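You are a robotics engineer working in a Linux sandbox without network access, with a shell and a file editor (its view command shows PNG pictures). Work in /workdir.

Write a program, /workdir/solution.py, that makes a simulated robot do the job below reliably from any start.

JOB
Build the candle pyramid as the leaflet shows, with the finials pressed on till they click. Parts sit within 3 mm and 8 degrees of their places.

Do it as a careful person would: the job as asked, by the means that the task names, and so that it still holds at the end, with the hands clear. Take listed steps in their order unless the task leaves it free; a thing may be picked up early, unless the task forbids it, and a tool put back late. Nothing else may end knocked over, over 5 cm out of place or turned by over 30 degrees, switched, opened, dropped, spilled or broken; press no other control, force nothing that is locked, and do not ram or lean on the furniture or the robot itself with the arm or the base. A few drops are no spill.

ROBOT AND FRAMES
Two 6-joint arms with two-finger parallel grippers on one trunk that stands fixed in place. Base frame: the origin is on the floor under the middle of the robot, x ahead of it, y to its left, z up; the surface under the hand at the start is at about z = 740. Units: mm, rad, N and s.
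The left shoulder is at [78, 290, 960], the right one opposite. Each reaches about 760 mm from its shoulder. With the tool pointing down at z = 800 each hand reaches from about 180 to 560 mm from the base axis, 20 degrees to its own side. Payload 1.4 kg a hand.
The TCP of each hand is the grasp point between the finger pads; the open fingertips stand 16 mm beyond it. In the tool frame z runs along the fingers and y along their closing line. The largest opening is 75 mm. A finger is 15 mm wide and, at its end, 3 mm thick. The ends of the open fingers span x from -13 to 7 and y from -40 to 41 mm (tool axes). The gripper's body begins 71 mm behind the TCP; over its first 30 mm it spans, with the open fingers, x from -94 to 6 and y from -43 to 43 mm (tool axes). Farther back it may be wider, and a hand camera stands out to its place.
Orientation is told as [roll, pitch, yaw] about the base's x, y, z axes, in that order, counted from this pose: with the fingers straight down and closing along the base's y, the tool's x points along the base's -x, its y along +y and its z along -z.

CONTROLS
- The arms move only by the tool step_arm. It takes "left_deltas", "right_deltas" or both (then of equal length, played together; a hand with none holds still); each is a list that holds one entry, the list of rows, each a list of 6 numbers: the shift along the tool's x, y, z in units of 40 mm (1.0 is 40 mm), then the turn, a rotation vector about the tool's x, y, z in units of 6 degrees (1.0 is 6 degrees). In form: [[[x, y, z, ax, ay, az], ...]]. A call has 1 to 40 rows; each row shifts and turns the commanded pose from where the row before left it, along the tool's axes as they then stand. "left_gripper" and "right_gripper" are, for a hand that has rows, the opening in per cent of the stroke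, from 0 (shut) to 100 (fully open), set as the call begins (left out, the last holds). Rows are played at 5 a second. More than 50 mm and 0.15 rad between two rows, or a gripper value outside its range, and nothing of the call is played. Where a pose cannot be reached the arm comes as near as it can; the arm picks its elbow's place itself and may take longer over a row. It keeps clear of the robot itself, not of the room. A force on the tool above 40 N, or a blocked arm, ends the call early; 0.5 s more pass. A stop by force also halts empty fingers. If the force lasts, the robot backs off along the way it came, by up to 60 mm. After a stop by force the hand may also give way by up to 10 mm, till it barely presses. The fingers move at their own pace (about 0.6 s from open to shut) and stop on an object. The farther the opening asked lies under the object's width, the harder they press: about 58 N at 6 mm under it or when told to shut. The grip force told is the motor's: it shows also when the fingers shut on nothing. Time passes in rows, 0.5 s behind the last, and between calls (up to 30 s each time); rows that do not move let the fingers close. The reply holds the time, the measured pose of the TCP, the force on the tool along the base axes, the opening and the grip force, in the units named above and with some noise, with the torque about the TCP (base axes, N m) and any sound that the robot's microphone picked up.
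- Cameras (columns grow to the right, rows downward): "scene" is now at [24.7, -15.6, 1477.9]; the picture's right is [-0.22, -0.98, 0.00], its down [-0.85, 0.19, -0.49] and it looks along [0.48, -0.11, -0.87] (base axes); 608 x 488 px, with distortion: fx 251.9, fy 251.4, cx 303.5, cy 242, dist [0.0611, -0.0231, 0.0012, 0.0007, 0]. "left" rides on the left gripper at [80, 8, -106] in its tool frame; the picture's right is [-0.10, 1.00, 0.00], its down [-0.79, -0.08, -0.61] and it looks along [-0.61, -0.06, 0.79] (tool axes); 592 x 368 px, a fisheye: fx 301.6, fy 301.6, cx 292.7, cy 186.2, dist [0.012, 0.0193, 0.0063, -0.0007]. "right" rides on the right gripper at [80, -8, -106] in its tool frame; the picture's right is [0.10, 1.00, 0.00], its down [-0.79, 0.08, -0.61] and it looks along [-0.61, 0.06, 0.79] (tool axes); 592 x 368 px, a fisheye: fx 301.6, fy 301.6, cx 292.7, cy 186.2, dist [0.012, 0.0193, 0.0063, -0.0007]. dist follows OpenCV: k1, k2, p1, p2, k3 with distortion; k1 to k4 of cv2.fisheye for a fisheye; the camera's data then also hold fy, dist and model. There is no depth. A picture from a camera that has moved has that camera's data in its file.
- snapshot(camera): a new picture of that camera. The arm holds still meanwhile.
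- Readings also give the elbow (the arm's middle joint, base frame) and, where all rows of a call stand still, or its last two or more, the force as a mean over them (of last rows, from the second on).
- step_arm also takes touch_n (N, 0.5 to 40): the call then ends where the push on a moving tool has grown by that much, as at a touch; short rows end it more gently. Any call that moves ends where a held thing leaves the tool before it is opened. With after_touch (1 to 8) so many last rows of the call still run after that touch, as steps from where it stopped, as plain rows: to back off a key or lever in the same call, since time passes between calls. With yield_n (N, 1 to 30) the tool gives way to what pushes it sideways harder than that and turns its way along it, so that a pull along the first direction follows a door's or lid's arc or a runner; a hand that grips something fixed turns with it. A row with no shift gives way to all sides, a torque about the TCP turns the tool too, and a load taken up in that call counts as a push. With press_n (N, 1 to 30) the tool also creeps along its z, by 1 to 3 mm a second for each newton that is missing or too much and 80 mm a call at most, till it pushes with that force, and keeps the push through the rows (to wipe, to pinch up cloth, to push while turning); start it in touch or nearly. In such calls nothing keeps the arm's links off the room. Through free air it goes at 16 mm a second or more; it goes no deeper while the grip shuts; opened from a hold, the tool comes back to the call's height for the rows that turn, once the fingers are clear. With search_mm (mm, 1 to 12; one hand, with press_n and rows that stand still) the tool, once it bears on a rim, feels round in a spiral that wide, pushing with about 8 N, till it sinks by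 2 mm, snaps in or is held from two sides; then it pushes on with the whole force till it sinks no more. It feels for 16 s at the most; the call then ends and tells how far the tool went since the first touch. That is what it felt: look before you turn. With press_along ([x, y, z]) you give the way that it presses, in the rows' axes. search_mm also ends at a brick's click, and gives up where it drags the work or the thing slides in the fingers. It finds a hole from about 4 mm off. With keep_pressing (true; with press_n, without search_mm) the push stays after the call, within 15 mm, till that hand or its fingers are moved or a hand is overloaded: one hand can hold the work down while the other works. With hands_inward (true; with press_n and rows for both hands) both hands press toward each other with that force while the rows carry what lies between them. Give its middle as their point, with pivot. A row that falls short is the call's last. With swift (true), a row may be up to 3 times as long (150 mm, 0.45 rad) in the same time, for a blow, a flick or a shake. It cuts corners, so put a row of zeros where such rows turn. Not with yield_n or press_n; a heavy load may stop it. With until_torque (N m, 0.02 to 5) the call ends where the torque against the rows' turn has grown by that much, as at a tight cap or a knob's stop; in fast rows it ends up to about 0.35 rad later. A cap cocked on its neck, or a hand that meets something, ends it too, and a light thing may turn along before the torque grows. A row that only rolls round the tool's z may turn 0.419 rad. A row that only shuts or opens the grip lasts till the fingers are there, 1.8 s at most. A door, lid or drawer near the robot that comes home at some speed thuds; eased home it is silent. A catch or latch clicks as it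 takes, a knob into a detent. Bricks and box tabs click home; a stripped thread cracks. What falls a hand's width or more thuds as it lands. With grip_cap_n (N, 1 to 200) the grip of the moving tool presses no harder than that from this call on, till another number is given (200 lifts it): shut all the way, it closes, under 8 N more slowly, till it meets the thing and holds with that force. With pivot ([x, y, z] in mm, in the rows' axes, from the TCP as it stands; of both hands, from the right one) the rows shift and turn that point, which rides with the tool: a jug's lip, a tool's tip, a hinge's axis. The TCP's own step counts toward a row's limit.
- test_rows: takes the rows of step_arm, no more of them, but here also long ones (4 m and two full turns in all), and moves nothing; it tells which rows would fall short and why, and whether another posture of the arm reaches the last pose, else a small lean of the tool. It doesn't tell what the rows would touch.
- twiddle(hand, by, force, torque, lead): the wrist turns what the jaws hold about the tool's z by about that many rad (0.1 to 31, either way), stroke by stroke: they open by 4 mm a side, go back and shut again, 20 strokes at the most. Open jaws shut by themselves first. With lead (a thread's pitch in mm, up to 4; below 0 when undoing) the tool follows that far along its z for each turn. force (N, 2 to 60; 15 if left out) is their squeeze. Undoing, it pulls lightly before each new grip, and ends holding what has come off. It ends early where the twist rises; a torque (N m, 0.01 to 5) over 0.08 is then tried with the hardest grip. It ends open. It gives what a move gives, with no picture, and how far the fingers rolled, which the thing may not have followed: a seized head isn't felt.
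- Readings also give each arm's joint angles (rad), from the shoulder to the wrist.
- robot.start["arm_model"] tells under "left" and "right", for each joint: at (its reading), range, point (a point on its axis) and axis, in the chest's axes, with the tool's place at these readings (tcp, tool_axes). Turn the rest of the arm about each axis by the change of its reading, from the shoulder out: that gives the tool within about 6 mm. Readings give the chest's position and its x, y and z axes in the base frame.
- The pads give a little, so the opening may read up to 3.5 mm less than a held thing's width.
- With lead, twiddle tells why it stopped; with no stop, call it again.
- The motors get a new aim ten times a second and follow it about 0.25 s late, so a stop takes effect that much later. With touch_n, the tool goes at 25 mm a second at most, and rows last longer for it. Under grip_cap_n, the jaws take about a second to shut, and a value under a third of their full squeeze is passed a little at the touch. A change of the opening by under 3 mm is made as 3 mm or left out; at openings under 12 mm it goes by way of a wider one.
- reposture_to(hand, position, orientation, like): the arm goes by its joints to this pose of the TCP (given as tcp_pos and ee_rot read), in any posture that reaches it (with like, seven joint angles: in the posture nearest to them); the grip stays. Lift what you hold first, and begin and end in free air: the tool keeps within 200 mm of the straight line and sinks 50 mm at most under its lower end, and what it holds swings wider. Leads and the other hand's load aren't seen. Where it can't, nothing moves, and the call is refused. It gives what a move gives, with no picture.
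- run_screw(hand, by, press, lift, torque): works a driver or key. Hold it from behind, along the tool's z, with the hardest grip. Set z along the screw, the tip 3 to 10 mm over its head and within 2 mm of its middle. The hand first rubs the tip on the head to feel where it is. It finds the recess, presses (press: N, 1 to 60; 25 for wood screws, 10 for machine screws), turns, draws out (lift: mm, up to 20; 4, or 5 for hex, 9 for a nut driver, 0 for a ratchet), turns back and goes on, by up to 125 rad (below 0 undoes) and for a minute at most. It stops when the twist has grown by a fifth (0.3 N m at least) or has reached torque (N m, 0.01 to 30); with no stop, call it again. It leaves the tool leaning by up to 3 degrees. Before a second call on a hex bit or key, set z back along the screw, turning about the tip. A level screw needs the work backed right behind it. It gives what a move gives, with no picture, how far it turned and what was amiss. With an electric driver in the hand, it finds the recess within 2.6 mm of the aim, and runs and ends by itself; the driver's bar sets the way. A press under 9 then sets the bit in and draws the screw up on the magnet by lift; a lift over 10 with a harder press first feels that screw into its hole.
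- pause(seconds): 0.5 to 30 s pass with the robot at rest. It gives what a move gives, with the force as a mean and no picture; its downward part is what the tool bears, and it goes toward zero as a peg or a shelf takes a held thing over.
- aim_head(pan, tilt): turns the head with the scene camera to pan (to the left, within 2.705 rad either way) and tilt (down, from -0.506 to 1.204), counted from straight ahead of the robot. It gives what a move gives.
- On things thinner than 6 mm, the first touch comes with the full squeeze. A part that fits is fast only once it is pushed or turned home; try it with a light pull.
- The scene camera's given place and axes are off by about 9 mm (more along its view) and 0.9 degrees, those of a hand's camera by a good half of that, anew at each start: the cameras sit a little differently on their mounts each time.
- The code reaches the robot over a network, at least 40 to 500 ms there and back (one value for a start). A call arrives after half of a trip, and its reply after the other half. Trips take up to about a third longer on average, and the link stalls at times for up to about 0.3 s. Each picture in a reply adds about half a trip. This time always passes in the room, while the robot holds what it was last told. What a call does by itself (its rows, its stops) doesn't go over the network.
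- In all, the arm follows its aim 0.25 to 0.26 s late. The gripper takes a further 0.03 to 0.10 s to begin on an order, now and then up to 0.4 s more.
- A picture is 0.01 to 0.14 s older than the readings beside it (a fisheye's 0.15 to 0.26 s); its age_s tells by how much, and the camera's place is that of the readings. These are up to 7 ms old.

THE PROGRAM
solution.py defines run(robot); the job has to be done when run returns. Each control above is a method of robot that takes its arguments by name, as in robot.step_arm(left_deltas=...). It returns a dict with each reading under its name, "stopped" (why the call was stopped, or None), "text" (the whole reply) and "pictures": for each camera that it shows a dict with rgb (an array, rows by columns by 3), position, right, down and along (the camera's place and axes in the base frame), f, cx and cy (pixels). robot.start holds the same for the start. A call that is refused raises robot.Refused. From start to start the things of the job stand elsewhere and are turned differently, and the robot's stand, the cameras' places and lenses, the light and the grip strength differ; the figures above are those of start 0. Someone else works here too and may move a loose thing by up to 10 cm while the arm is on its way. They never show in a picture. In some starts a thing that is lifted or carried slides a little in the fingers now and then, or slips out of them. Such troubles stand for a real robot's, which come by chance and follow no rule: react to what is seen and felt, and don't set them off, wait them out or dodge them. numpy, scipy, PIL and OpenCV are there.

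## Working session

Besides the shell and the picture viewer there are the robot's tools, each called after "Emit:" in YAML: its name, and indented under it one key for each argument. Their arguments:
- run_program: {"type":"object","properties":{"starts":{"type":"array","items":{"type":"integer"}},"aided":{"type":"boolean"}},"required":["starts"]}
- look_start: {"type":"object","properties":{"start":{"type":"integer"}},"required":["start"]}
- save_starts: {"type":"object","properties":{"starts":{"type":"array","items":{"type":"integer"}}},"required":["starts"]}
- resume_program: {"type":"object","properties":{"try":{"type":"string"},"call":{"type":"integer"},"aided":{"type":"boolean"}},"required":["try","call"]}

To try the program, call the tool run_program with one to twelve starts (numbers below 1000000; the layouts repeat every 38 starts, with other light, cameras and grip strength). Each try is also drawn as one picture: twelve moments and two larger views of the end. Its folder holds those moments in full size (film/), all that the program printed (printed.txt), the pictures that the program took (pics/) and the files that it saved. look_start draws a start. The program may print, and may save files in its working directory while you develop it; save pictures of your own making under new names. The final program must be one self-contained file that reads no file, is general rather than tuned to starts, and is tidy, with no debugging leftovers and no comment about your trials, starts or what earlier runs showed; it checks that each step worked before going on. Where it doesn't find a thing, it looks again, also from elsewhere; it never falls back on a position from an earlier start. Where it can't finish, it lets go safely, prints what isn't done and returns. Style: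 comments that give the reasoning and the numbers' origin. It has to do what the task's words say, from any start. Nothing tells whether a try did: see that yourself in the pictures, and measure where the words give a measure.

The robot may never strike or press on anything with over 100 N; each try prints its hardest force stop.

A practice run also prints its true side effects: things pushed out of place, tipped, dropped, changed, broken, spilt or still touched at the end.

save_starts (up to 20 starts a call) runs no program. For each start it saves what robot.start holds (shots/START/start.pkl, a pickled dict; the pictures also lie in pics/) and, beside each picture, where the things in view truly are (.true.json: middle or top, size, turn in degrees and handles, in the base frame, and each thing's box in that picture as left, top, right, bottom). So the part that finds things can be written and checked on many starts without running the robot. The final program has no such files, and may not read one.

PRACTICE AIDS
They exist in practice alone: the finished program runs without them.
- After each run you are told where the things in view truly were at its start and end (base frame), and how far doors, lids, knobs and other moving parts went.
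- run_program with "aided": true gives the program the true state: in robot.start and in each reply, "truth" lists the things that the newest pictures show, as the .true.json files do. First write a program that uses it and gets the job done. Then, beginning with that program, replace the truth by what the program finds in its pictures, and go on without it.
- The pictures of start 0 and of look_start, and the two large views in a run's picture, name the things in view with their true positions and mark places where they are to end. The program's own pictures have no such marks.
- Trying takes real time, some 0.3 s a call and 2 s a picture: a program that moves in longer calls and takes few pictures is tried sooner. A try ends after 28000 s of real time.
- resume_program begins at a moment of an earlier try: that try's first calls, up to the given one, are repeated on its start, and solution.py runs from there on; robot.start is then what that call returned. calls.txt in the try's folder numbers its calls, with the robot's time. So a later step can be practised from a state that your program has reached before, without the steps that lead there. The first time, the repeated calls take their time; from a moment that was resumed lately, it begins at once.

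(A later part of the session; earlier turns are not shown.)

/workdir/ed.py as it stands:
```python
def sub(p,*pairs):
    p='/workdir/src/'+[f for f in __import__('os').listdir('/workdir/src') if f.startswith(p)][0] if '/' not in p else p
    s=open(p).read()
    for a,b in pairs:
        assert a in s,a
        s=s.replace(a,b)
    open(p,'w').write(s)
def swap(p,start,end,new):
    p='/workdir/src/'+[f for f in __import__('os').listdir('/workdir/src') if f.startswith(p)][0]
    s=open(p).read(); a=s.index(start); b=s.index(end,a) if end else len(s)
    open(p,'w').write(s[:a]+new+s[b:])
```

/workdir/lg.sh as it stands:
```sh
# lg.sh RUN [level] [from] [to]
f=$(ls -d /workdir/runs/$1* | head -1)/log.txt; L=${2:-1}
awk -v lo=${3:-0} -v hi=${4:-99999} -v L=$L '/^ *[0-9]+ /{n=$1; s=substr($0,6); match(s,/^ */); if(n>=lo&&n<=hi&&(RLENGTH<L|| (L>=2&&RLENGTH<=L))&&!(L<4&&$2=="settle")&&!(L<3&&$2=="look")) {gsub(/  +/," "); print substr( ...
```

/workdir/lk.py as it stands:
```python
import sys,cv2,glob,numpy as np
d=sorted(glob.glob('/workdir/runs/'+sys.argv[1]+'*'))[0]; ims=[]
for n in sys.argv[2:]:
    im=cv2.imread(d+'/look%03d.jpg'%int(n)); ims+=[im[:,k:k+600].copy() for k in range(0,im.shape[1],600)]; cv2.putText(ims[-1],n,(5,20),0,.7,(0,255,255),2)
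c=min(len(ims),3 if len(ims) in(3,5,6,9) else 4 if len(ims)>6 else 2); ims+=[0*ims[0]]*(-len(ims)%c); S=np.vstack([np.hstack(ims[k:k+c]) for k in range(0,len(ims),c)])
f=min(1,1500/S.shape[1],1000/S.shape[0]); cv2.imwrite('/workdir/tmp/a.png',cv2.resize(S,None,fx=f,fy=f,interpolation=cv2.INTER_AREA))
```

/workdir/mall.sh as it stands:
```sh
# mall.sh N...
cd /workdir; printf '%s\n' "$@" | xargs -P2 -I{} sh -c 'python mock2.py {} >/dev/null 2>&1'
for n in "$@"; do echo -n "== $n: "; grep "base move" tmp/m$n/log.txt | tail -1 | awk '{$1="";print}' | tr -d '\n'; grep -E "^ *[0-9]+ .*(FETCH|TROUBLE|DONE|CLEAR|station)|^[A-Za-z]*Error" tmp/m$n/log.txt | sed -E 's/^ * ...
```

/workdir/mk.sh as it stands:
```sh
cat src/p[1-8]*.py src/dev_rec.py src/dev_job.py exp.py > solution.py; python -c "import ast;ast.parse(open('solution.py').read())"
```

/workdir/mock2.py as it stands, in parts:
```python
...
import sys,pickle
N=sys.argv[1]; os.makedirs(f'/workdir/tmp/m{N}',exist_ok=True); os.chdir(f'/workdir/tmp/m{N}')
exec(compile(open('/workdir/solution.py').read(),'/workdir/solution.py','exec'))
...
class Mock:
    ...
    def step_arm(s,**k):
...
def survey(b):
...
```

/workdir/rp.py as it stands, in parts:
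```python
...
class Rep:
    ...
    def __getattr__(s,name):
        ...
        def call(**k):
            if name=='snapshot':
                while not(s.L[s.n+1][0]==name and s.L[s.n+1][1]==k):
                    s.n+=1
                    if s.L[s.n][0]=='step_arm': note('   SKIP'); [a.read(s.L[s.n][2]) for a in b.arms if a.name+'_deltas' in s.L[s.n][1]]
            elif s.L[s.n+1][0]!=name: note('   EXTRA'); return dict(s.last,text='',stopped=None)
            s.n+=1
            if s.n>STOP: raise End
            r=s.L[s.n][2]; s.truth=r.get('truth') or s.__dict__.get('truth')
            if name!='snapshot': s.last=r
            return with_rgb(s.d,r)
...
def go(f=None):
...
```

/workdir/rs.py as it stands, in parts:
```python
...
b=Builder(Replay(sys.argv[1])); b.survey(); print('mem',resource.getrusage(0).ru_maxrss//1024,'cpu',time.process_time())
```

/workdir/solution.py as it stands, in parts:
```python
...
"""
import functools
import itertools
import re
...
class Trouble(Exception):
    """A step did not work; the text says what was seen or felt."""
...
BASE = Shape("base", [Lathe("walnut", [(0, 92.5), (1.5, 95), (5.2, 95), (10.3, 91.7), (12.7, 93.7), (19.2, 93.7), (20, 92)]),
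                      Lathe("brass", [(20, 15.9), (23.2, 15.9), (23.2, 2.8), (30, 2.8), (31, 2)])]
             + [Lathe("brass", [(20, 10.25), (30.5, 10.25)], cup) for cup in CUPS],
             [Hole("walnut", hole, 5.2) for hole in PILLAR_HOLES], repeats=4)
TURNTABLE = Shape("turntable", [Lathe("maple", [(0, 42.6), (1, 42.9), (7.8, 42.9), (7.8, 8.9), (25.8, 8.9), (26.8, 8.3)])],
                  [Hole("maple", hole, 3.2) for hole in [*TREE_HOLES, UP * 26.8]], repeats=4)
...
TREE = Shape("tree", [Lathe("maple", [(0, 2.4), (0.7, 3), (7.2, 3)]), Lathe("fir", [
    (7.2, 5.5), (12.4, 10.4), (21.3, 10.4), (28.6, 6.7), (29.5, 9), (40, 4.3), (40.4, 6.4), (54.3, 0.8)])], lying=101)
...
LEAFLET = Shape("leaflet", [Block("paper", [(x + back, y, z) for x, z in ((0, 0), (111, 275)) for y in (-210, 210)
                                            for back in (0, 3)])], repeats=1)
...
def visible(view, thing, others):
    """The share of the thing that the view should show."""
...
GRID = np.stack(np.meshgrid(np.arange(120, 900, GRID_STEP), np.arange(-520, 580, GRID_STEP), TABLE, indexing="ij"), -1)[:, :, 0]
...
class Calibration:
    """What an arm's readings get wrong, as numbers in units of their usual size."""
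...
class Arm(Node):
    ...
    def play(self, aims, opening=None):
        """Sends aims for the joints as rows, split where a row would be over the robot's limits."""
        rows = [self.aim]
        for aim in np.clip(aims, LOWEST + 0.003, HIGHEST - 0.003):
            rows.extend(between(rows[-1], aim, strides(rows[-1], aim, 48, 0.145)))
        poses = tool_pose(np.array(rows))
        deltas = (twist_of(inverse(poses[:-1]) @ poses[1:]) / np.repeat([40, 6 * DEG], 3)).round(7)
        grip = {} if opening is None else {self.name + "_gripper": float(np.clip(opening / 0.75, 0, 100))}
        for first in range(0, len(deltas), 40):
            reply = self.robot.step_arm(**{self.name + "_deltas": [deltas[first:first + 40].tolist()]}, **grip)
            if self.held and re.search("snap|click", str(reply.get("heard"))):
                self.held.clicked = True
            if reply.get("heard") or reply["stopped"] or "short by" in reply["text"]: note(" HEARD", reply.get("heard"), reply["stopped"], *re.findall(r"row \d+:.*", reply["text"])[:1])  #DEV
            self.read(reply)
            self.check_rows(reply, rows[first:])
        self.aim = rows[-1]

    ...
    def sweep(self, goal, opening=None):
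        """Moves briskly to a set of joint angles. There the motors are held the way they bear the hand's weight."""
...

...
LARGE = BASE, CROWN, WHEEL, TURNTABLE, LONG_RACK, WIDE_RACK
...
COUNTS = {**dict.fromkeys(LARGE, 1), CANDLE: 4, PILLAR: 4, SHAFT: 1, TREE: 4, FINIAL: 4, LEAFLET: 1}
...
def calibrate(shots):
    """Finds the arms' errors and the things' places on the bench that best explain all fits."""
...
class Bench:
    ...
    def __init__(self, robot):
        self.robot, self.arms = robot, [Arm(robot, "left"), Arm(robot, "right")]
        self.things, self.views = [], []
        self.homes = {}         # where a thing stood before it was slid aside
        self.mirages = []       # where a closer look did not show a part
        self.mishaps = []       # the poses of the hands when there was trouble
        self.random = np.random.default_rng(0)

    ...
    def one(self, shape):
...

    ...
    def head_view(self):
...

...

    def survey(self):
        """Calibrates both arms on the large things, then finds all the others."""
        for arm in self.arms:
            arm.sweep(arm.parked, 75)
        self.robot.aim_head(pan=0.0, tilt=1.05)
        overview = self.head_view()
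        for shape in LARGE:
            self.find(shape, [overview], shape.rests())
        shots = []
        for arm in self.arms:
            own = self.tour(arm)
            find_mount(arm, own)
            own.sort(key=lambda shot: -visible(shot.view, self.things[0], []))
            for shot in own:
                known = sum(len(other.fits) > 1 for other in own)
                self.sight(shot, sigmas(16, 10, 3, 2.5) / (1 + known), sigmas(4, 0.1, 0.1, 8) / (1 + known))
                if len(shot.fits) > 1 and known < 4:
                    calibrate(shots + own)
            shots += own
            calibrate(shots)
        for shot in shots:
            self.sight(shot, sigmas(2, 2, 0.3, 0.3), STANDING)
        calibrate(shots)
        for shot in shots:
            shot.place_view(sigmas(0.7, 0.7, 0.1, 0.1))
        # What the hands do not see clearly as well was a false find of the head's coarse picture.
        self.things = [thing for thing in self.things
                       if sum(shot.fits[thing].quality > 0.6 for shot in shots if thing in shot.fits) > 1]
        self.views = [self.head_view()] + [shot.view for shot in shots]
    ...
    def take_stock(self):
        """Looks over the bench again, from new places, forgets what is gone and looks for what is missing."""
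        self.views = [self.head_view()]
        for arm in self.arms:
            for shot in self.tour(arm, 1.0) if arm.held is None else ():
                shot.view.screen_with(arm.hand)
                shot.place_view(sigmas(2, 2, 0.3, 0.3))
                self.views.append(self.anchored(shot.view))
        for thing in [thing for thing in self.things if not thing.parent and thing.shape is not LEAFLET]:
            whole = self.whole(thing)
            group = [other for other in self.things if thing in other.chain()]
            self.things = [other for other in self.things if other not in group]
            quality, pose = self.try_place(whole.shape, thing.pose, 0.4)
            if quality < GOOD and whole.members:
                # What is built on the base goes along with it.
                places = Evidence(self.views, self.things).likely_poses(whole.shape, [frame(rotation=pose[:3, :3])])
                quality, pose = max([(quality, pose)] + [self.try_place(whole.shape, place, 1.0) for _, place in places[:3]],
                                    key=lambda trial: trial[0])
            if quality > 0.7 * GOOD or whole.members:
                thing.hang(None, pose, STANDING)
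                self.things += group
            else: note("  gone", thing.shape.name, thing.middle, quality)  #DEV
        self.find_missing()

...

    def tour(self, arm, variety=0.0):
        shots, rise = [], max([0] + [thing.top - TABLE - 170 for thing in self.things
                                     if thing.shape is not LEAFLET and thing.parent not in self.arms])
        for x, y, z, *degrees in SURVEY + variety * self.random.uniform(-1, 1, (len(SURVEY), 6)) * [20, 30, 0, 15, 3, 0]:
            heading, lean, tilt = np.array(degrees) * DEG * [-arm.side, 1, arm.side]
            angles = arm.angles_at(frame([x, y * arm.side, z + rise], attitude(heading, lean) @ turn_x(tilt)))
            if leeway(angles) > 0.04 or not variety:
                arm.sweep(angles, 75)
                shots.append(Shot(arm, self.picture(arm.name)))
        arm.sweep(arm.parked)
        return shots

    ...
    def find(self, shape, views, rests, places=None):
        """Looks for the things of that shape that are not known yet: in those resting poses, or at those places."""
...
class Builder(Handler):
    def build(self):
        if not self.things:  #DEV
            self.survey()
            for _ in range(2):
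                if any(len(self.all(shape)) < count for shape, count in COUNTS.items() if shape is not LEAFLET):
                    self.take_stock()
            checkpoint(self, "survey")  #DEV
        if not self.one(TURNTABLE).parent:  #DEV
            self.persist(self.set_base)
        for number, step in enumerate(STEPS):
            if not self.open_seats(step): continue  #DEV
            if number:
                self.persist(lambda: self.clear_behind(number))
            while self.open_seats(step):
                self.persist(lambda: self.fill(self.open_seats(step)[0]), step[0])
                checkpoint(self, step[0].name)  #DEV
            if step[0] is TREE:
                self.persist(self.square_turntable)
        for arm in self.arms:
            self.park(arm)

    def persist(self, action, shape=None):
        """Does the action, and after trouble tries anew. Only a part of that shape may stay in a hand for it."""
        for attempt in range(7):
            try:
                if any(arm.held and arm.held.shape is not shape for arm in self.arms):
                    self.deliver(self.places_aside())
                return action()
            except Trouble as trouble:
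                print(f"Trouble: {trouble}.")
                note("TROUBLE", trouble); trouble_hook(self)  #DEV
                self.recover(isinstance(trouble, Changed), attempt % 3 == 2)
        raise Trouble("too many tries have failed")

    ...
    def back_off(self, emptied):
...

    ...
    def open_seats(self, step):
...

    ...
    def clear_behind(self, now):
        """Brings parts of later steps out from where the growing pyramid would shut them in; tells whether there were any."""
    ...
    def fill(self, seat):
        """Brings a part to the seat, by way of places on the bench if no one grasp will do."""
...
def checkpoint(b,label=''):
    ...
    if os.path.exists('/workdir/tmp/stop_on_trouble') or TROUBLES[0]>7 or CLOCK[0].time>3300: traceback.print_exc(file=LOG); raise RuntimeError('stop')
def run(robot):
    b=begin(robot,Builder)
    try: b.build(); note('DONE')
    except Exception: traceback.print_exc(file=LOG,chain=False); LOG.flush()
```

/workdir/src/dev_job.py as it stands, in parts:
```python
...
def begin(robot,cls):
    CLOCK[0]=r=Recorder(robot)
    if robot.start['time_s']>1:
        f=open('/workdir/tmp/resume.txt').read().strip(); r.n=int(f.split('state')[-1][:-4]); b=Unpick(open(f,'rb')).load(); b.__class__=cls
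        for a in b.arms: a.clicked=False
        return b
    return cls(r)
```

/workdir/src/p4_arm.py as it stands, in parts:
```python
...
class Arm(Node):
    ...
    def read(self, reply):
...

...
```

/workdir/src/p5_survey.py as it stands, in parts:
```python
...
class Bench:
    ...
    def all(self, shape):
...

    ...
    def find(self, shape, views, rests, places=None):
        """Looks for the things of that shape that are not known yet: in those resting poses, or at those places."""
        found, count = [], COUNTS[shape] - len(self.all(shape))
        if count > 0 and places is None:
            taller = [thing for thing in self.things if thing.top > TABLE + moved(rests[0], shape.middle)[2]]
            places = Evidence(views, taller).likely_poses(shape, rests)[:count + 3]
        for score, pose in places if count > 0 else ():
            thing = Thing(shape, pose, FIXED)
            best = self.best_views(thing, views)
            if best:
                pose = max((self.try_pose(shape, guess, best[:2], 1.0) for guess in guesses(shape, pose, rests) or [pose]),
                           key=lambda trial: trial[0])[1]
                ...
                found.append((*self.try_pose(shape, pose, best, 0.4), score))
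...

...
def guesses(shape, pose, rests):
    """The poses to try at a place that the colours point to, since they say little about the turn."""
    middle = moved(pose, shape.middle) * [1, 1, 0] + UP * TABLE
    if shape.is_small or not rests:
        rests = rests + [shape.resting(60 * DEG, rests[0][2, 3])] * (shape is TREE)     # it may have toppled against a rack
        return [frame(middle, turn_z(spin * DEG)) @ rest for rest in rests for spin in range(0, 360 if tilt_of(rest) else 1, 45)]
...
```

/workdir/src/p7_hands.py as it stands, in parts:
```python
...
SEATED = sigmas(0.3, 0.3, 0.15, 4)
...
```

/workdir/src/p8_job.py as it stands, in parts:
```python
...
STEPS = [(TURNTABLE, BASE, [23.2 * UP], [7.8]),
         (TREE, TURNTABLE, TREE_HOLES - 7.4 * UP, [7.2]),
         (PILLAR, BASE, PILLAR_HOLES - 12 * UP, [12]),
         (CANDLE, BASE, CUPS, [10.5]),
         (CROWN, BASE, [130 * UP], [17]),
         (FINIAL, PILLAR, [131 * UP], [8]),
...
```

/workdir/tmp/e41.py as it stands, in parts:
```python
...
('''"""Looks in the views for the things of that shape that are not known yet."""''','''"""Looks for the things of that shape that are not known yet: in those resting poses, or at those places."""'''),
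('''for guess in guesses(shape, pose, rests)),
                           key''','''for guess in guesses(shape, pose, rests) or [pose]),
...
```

```bash
cd /workdir && cat > tmp/e42.py <<'E'
import sys; sys.path.insert(0,'/workdir')
from ed import *
sub('p5',('''    if shape.is_small or not rests:
        rests =''','''    if not rests:
        return [pose]
    if shape.is_small:
        rests ='''),("guesses(shape, pose, rests) or [pose])","guesses(shape, pose, rests))"))
sub('dev_job',("        for a in b.arms: a.clicked=False\n",""))
E
python tmp/e42.py && bash mk.sh && cat mock2.py mock_more.py rs.py && time python rs.py 034_start3 | tail -12 | cut -c1-200
```

```text
"""Runs solution.py's job on a saved survey with a friction-band arm and no vision. usage: mock2.py N"""
import os; os.environ['OMP_NUM_THREADS']='1'; os.environ['OPENBLAS_NUM_THREADS']='1'
import sys,pickle
N=sys.argv[1]; os.makedirs(f'/workdir/tmp/m{N}',exist_ok=True); os.chdir(f'/workdir/tmp/m{N}')
exec(compile(open('/workdir/solution.py').read(),'/workdir/solution.py','exec'))
rng=np.random.default_rng(0); B=[None]
class Mock:
    class Refused(Exception): pass
    def __init__(s):
        s.start=pickle.load(open(f'/workdir/shots/{int(N)%38}/start.pkl','rb')); s.t=0
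        s.q={h:Arm(s,h).motors for h in('left','right')}; s.P={h:tool_pose(q) for h,q in s.q.items()}; s.o={h:75. for h in s.q}; s.w=18
    def rep(s):
        r=dict(text='',heard='snap',stopped=None,time_s=s.t,pictures={})
        for h,f in(('left',-1),('right',1)):
            q=s.q[h]; P=tool_pose(q); r[h+'_tcp_pos']=P[:3,3]+[60,-300*f,960]; r[h+'_ee_rot']=Rotation.from_matrix(P[:3,:3]@attitude(0,0)).as_euler('xyz')
            r[h+'_joint angles']=[f*q[0],q[1],0,q[2],q[3],f*q[4]+np.pi/2,f*q[5]]; r[h+'_opening']=s.o[h]; r[h+'_wrist_force']=[0,0,0]
        return r
    def step_arm(s,**k):
        s.t+=.7; F=np.array([0.0135, 0.024, 0.018, 0.024, 0.022, 0.017])
        for h in s.q:
            e=rng.normal(size=3)*.3
            if h+'_gripper' in k: s.o[h]=k[h+'_gripper']*.75 or s.w-1.5
            for row in k.get(h+'_deltas',[[]])[0]:
                row=np.array(row); assert np.linalg.norm(row[:3])<1.25 and np.linalg.norm(row[3:])<1.43
                s.P[h]=s.P[h]@twist(row*np.repeat([40,6*DEG],3)); a=tool_angles(shifted(s.P[h],e)); s.q[h]=np.clip(s.q[h],a-F,a+F); s.t+=.2
        return s.rep()
    def pause(s,**k): return s.rep()
    aim_head=pause
def survey(b):
    d=pickle.load(open(f'/workdir/tmp/survey_{N}.pkl','rb')); b.clutter=d['clutter']; b.bare=d['bare']; b.errors=[0]; S={s.name:s for s in ALL_SHAPES}
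    b.things=[Thing(S[k],p,STANDING) for k,p in d['things']]
    for a,(c,m) in zip(b.arms,d['cal']): a.calibration=Calibration(a.side,c if len(c)==22 else np.r_[c[:10],0,0,0,c[16:]]); a.mount=m; a.drop_trim(); a.sweep(a.parked)
Bench.survey=survey; Handler.look=lambda s,arms,sub,*a,**k:np.full((len(sub),len(arms)),.8); M=Mock(); _pick=Handler.grasp; Handler.identify=lambda *a:None
def pick(s,arm,part,tool,opening,width): M.w=width; _pick(s,arm,part,tool,opening,width)
Handler.grasp=pick; checkpoint=lambda b,l='':note('CHECKPOINT',l,'t=%.0f cpu=%.0f mem=%d'%(M.t,time.process_time(),__import__('resource').getrusage(0).ru_maxrss/1024)); _place=Handler.place; _rel=Handler.release; LAST=[None]
def place(s,arm,seat,spin): LAST[0]=seat.pose@spin; return _place(s,arm,seat,spin)
def release(s,arm):
    p=arm.held; _rel(s,arm)
    if p: p.local=LAST[0]

if os.path.exists('/workdir/mock_more.py'): exec(open('/workdir/mock_more.py').read())
run(M)
def trouble_hook(b):
    r=b.relief(); h=r.layers[0][100:900,200:1200]; im=cv2.applyColorMap(np.uint8(np.clip(np.sqrt(h.clip(0))*17,0,255)),cv2.COLORMAP_TURBO)[::-1,::-1].copy()
    for t in b.things:
        if t.parent is None and t.shape in GRASPS:
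            c=Holds(b.arms,t,b.relief([t])).costs.min()
            if c>20:
                c0=Holds(b.arms,t,Relief([],b.clutter*0)).costs.min()
                note('HARD',t.shape.name,t.middle.round(),t.pose[:3,2].round(1),c,c0); cv2.circle(im,(int(500-t.middle[1]),int(900-t.middle[0])),30,(255,255,255),2)
    cv2.putText(im,N,(10,60),0,2,(255,255,255),3); cv2.imwrite('map.png',im); traceback.print_exc(file=LOG); raise RuntimeError('stop')
"""replays a run's survey. usage: rs.py RUN"""
exec(open('/workdir/d2.py').read())
import resource
print('mem',resource.getrusage(0).ru_maxrss//1024)
note=lambda *a: print(*a) if a[0].strip()=='find' and a[1] in('tree','finial') else None
b=Builder(Replay(sys.argv[1])); b.survey(); print('mem',resource.getrusage(0).ru_maxrss//1024,'cpu',time.process_time())
mem 107
  find tree 0.74/0.66@[298, 10, 767] 0.73/0.65@[302, -97, 767] 0.66/0.58@[377, -214, 767] 0.65/0.45@[190, -191, 767]
  find finial 0.82/0.81@[561, 10, 748] 0.82/0.78@[304, -42, 748] 0.85/0.68@[324, -185, 748] 0.60/0.46@[189, -113, 748] 0.42/0.42@[239, 485, 748]
mem 248 cpu 26.70151757
real	0m27.427s
user	0m24.960s
sys	0m2.013s
```

```bash
cd /workdir && cat > tmp/foot.py <<'E'
for step in STEPS:
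    for part in b.all(step[0]):
        if isinstance(part.parent,Thing):
            feet=np.array(step[2]); part.foot=feet[np.linalg.norm(feet-part.local[:3,3],axis=1).argmin()]; part.slack=SEATED
go()
E
(python rp.py 034_start28 1016 1096 tmp/foot.py; bash lg.sh rp 3 | tail -32) 2>&1 | cut -c1-150; ls runs/034_start3/*.pkl | tr '\n' ' '
```

```text
Trouble: the right arm does not get to where it is sent.
Traceback (most recent call last):
  File "/workdir/solution.py", line 2017, in persist
    return action()
  File "/workdir/solution.py", line 2004, in <lambda>
    self.persist(lambda: self.fill(self.open_seats(step)[0]), step[0])
                         ~~~~~~~~~^^^^^^^^^^^^^^^^^^^^^^^^^^
  File "/workdir/solution.py", line 2197, in fill
    if self.deliver(places):
       ~~~~~~~~~~~~^^^^^^^^
  File "/workdir/solution.py", line 2275, in deliver
    return self.finish(self.place(arm, seat), seat)
                       ~~~~~~~~~~^^^^^^^^^^^
  File "/workdir/solution.py", line 1865, in place
    self.travel(arm, arm.angles_at(seat.tool(part, seat.lift)))
    ~~~~~~~~~~~^^^^^^^^^^^^^^^^^^^^^^^^^^^^^^^^^^^^^^^^^^^^^^^^
  File "/workdir/solution.py", line 1702, in travel
    arm.settle(arm.pose_at(down[0]), arm.place, 2.0)
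    ~~~~~~~~~~^^^^^^^^^^^^^^^^^^^^^^^^^^^^^^^^^^^^^^
  File "/workdir/solution.py", line 1069, in settle
    raise Trouble(f"the {self.name} arm does not get to where it is sent")
Trouble: the right arm does not get to where it is sent

During handling of the above exception, another exception occurred:

Traceback (most recent call last):
  File "/workdir/rp.py", line 34, in <module>
    if len(sys.argv)>4: exec(open('/workdir/'+sys.argv[4]).read())
                        ~~~~^^^^^^^^^^^^^^^^^^^^^^^^^^^^^^^^^^^^^^
  File "<string>", line 5, in <module>
  File "/workdir/rp.py", line 32, in go
    try: (f or b.build)()
         ~~~~~~~~~~~~~~^^
  File "/workdir/solution.py", line 2004, in build
    self.persist(lambda: self.fill(self.open_seats(step)[0]), step[0])
    ~~~~~~~~~~~~^^^^^^^^^^^^^^^^^^^^^^^^^^^^^^^^^^^^^^^^^^^^^^^^^^^^^^
  File "/workdir/solution.py", line 2021, in persist
    self.recover(isinstance(trouble, Changed), attempt % 3 == 2)
    ~~~~~~~~~~~~^^^^^^^^^^^^^^^^^^^^^^^^^^^^^^^^^^^^^^^^^^^^^^^^
  File "/workdir/solution.py", line 2036, in recover
    raise Trouble("an arm cannot get clear")
Trouble: an arm cannot get clear
1016 FETCH finial for [451.91 -72.1 880.07] cost 7.97
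1016 pick [ 407.58 -185.81 748.44] tilt 95 right 3.78 [ 0.46 0.2 -0.87]
1026 look 1 lo65 ba69 fi70 arm [-0.7 -0.3 -1.2]
1031 look 2 lo79 fi62 arm [ 0.2 0. -0.6]
1033 at grasp [ 0.55 -0.2 0.78]
1034 opening 16.80 18.00 [-9.62 -3.23 18.63]
1036 look 3 lo71 ba71 fi70 arm [-0.3 0.3 0.8]
1036 deliver SEAT [450.26 -71.37 895.31] 2.32 [ 0.74 -0.51 -0.45]
1043 EXTRA
1043 EXTRA
1043 EXTRA
1043 EXTRA
1043 EXTRA
1043 EXTRA
1043 EXTRA
1043 EXTRA
1043 EXTRA
1043 TROUBLE the right arm does not get to where it is sent
1043 EXTRA
1043 EXTRA
1043 EXTRA
1043 EXTRA
1043 EXTRA
1043 EXTRA
1043 EXTRA
1043 EXTRA
runs/034_start3/rec.pkl runs/034_start3/state115.pkl runs/034_start3/state150.pkl runs/034_start3/state185.pkl runs/034_start3/state227.pkl runs/034_start3/state43.pkl 
```

```bash
cd /workdir && time bash mall.sh 0 3 16 28
```

```text
== 0:  base move base [-40. 0. 0.] 42.00 1.86 4.42tu1 tr2 tr3 tr4 tr6 pi1 pi1 pi1 pi1 ca3 ca2 ca1 ca1 cr1 fi4 fi6 fi14 S fi3 fi11 S fi4 fa2 va2 DONE cpu=125 mem=298
== 3: CLEAR finial [304.45 -41.39 748.45] inf S tu1 tr1 tr2 tr2 tr12 pi1 pi1 pi1 pi1 ca3 ca2 ca2 ca2 cr1 fi3 fi6 fi19 S fi4 fi23 S fi4 fa1 va1 DONE cpu=154 mem=320
== 16:  base move base [-20. 0. 0.] -28.00 2.27 4.15tu1 tr3 tr4 tr22 S tr2 tr26 S tr11 S tr2 pi1 pi1 pi1 pi1 ca3 ca2 ca1 ca1 cr1 fi4 fi5 fi9 fi15 S fi4 fa2 va2 DONE cpu=128 mem=346
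== 28:  base move base [-28.28 -28.28 0. ] 28.00 2.25 4.16tu1 tr3 tr6 tr14 S tr3 tr24 S tr10 S tr2 pi1 pi1 pi1 pi1 ca3 ca2 ca1 ca1 cr1 fi3 fi5 fi6 fi10 fa1 va2 DONE cpu=128 mem=315
real	4m48.703s
user	8m47.632s
sys	0m9.561s
```

```bash
cd /workdir && sed -i 's/^go()/Arm.settle=lambda *a,**k:None\ngo()/' tmp/foot.py; (time python rp.py 034_start28 1016 1130 tmp/foot.py 2>&1 | tail -2; bash lg.sh rp 3 | grep -v "SKIP\|EXTRA" | tail -36) 2>&1 | cut -c1-150
```

```text
    raise Trouble("an arm cannot get clear")
Trouble: an arm cannot get clear

real	0m5.305s
user	0m4.881s
sys	0m0.176s
1016 FETCH finial for [451.91 -72.1 880.07] cost 7.97
1016 pick [ 407.58 -185.81 748.44] tilt 95 right 3.78 [ 0.46 0.2 -0.87]
1026 look 1 lo65 ba69 fi70 arm [-0.7 -0.3 -1.2]
1031 look 2 lo79 fi62 arm [ 0.2 0. -0.6]
1031 at grasp [-1.5 -0.65 1.2 ]
1032 opening 34.70 18.00 [-7.79 -2.8 18.21]
1033 TROUBLE the fingers shut to 35 mm on the finial
```

```bash
cd /workdir && python - <<'E'
s=open('rp.py').read()
s=s.replace("            elif s.L[s.n+1][0]!=name:","            elif 0 in [v for a,v in k.items() if 'gripper' in a]:\n                while 0 not in [v for a,v in s.L[s.n+1][1].items() if 'gripper' in a]: s.n+=1\n            elif s.L[s.n+1][0]!=name:")
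open('rp.py','w').write(s)
E
(time python rp.py 034_start28 1016 1130 tmp/foot.py 2>&1 | tail -2; bash lg.sh rp 3 | grep -v "SKIP\|EXTRA" | tail -36) 2>&1 | cut -c1-150
```

```text
real	0m18.366s
user	0m17.520s
sys	0m0.293s
1026 look 1 lo65 ba69 fi70 arm [-0.7 -0.3 -1.2]
1031 look 2 lo79 fi62 arm [ 0.2 0. -0.6]
1031 at grasp [-1.5 -0.65 1.2 ]
1034 opening 16.80 18.00 [-9.62 -3.23 18.63]
1036 look 3 lo71 ba71 fi70 arm [-0.3 0.3 0.8]
1036 deliver SEAT [450.26 -71.37 895.31] 2.32 [ 0.74 -0.51 -0.45]
1039 observer [110.04 190.6 46.78] 0.30 574 52
1045 look 4 va84 ba54 cr61 pi69 fi74 | lo78 ba55 cr49 pi45 fi75 arm [-1.3 -0.9 -0.4]
1050 look 5 lo86 va83 ba56 cr66 pi71 fi62 | lo80 ba56 cr50 pi45 fi73 arm [ 0.1 -0.2 0.6]
1050 miss [-1.63 2.34] h 3.12 [ 1.07 1.27 -0. ]
1054 look 6 lo87 va84 ba56 cr67 pi64 fi61 | lo81 ba58 cr51 pi52 fi71 arm [-0.3 0.2 0.5]
1054 miss [-4.05 3.26] h 1.53 [ 1.2 2.31 -0. ]
1058 look 7 lo87 va84 ba54 cr58 pi66 fi71 | lo79 ba56 cr51 pi49 fi73 arm [ 0.4 -0.2 -0.4]
1058 miss [-4.66 3.76] h 5.94 [ 0.16 0.07 -0. ]
1061 look 8 lo89 va84 ba56 cr56 pi68 fi69 | lo81 ba57 cr51 pi48 fi71 arm [ 0. 0.1 -0. ]
1061 miss [-5.94 3.51] h 3.54 [ 1.8 -0.85 -0. ]
1064 look 9 lo86 va85 ba57 cr52 pi69 fi70 | lo81 ba57 cr50 pi51 fi74 arm [-0. -0.1 -0.2]
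1064 miss [-6.86 3.88] h 4.07 [ 1.37 -1.55 -0. ]
1068 look 10 lo87 va84 ba56 cr55 pi69 fi64 | lo80 ba57 cr47 pi54 fi72 arm [-0.2 -0.2 0.3]
1068 miss [-4.35 3. ] h 1.03 [ 0.58 1.12 -0. ]
1072 look 11 lo86 va85 ba54 cr64 pi64 fi62 | lo80 ba52 cr50 pi40 fi57 arm [-0.4 0.8 0.7]
1072 miss [-3. 1.49] h -0.60 [-1.97 -1.17 -0. ]
1078 look 12 lo87 va85 ba56 cr59 pi71 fi62 | lo79 ba57 cr45 pi53 fi74 arm [ 0.6 -0.4 -0.4]
1078 miss [-4.85 4.91] h 0.98 [ 0.81 -0.25 -0. ]
1082 look 13 lo88 va85 ba57 cr58 pi71 fi67 | lo82 ba56 cr49 pi45 fi72 arm [-0.5 -0. 0.1]
1082 miss [-6.27 5.57] h 3.89 [-0.34 0.34 -0. ]
1088 look 14 lo87 va86 ba55 cr57 pi64 fi58 | lo81 ba57 cr47 pi49 fi72 arm [ 0.4 0. -0.3]
1088 miss [-6.93 4.91] h 1.65 [ 0.39 -3.21 -0. ]
1094 look 15 lo87 va85 ba58 cr59 pi71 fi64 | lo79 ba56 cr42 pi47 fi72 arm [-0.3 0. 0.1]
1094 miss [-8.46 5.91] h 2.73 [-0.26 -1.81 -0. ]
1110 look 16 lo90 va88 ba53 cr63 pi35 fi65 | lo81 ba56 cr52 pi42 fi71 arm [-2.4 4. 2.9]
1110 miss [-6.85 8.45] h -3.28 [ 3.94 -8.18 -0. ]
1126 look 17 lo89 va86 ba56 cr55 pi46 fi62 | lo77 ba56 cr45 pi48 fi56 arm [ 2.5 -2.9 -2. ]
1126 miss [ 2.54 19.15] h -5.85 [ 1.76 -4.22 -0. ]
1129 look 18 lo89 va87 ba55 cr54 pi50 fi65 | lo79 ba57 cr43 pi52 fi58 arm [ 0.3 -0. 0.1]
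1129 miss [ 2.32 19.08] h -7.42 [ 1.08 -4.24 -0. ]
```

```bash
cd /workdir && python lk.py rp 15
```

```text
(no output)
```

View /workdir/tmp/a.png

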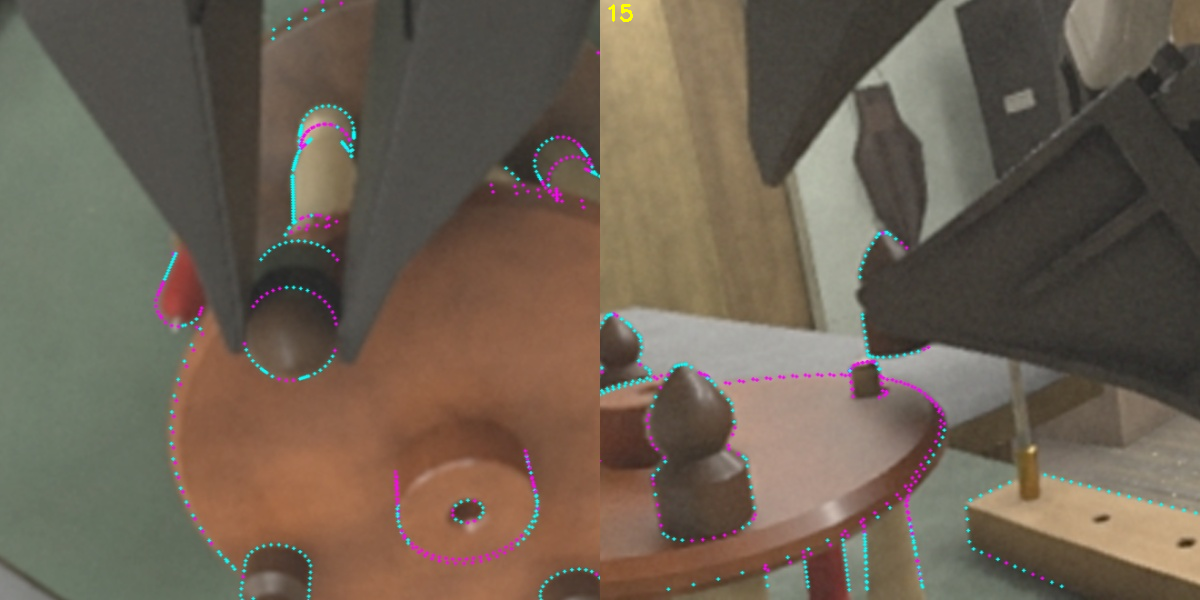

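```bash
cd /workdir && cat > tmp/e43.py <<'E'
import sys; sys.path.insert(0,'/workdir')
from ed import *
sub('p5',('''    def survey(self):
        """Calibrates both arms on the large things, then finds all the others."""
        for arm in self.arms:
            arm.sweep(arm.parked, 75)
        self.robot.aim_head(pan=0.0, tilt=1.05)
        overview = self.head_view()
        for shape in LARGE:
            self.find(shape, [overview], shape.rests())
        shots = []
        for arm in self.arms:
            own = self.tour(arm)
''','''    def survey(self, pan):
        """Calibrates both arms on the large things, then finds all the others. With a pan, all looks are varied."""
        self.things, shots = [], []
        for arm in self.arms:
            arm.calibration = Calibration(arm.side, np.zeros(len(Calibration.SIZES)))
            arm.sweep(arm.parked, 75)
        self.robot.aim_head(pan=pan, tilt=1.05)
        overview = self.head_view()
        for shape in LARGE:
            self.find(shape, [overview], shape.rests())
        base = self.one(BASE)
        for arm in self.arms:
            own = self.tour(arm, pan != 0)
'''),
("-visible(shot.view, self.things[0], []))","-visible(shot.view, base, []))"),
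('''            shots += own
            calibrate(shots)
''','''            if sum(len(shot.fits) > 0 for shot in own) < 6:
                raise Trouble(f"the {arm.name} camera shows too little to calibrate its arm")
            shots += own
            calibrate(shots)
'''),
("self.tour(arm, 1.0)","self.tour(arm, True)"),
("def tour(self, arm, variety=0.0):","def tour(self, arm, varied):"),("SURVEY + variety *","SURVEY + varied *"),("or not variety:","or not varied:"))
sub('p4',('''            reply = self.robot.step_arm(**{self.name + "_deltas": [deltas[first:first + 40].tolist()]}, **grip)
''','''            reply = self.robot.step_arm(**{self.name + "_deltas": [deltas[first:first + 40].tolist()]}, **grip)
'''))
swap('p8',"    def build(self):","    def persist(",
'''    def build(self):
        if not self.things:  #DEV-
            self.get_to_know()
            checkpoint(self, "survey")  #DEV
        if not self.one(TURNTABLE).parent:  #DEV-
            self.persist(self.set_base)
        for number, step in enumerate(STEPS):
            if not self.open_seats(step): continue  #DEV
            if number:
                self.persist(lambda: self.clear_behind(number))
            while self.open_seats(step):
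                self.persist(lambda: self.fill(self.open_seats(step)[0]), step[0])
                checkpoint(self, step[0].name)  #DEV
            if step[0] is TREE:
                self.persist(self.square_turntable)
        self.persist(lambda: self.back_off(False))

    def get_to_know(self):
        """Surveys the bench, and looks again from elsewhere while that fails or a part is missing."""
        for pan in (0, 0.25, -0.25):
            try:
                self.survey(pan)
                break
            except Trouble as trouble:
                print(f"Trouble: {trouble}.")
        else:
            raise Trouble("the kit cannot be made out")
        for _ in range(2):
            if any(len(self.all(shape)) < count for shape, count in COUNTS.items() if shape is not LEAFLET):
                self.take_stock()

''')
open('/workdir/src/p9_run.py','w').write('''def run(robot):
    builder = Builder(robot)
    try:
        builder.build()
        print("The pyramid is built.")
    except (Trouble, robot.Refused) as trouble:
        print(f"Giving up: {trouble}.")
        for _ in range(3):
            with contextlib.suppress(Trouble, robot.Refused):
                builder.back_off(True)
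        for shape, *_ in STEPS:
            missing = COUNTS[shape] - sum(part.foot is not None for part in builder.all(shape))
            if missing:
                print(f"Not done: {missing} x {shape.name}.")
''')
sub('p1',("import functools\n","import contextlib\nimport functools\n"))
sub('p5',("        self.things, self.views = [], []\n","        self.things, self.views = [], []\n        self.bare = self.clutter = np.zeros(GRID.shape[:2])\n"))
E
python tmp/e43.py && sed -i 's/^def survey(b):/def survey(b,pan):/' mock2.py && sed -i 's/b.survey()/b.survey(0)/' rs.py && cat > fin.py <<'E'
"""Builds the final solution.py: drops #DEV lines; a '#DEV-' guard also dedents its body."""
import glob,ast
out,guard=[],None
for l in ''.join(open(f).read() for f in sorted(glob.glob('/workdir/src/p*.py'))).split('\n'):
    ind=len(l)-len(l.lstrip())
    if guard is not None and l.strip() and ind<=guard: guard=None
    if l.endswith('#DEV-'): guard=ind
    elif not l.endswith('#DEV'): out.append(l[4:] if guard is not None else l)
s='\n'.join(out); ast.parse(s); open('/workdir/solution.py','w').write(s); print(len(out),'lines; longest',max(map(len,out)))
E
python fin.py && python -m pyflakes solution.py; grep -n "def build" -A 16 solution.py; bash mk.sh; python rs.py 034_start16 | tail -3 | cut -c1-150; bash mall.sh 1; pgrep -fa mem.txt | head -2
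```

```text
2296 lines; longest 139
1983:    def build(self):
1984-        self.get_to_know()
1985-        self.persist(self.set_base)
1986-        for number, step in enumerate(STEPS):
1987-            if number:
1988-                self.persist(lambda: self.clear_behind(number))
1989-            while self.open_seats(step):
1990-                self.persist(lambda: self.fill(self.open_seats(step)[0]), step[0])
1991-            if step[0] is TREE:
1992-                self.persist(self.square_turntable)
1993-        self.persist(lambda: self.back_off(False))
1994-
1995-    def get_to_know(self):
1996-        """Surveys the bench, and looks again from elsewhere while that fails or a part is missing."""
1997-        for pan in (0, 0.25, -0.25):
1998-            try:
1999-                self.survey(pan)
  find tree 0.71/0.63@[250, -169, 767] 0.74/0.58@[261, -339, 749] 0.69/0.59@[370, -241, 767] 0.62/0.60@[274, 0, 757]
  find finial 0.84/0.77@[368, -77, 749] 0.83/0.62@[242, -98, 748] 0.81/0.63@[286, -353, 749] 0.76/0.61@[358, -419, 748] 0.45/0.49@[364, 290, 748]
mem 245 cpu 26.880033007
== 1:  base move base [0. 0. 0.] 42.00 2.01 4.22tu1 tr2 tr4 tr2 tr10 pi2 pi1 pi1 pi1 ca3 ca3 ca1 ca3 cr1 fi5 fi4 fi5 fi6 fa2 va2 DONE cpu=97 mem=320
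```

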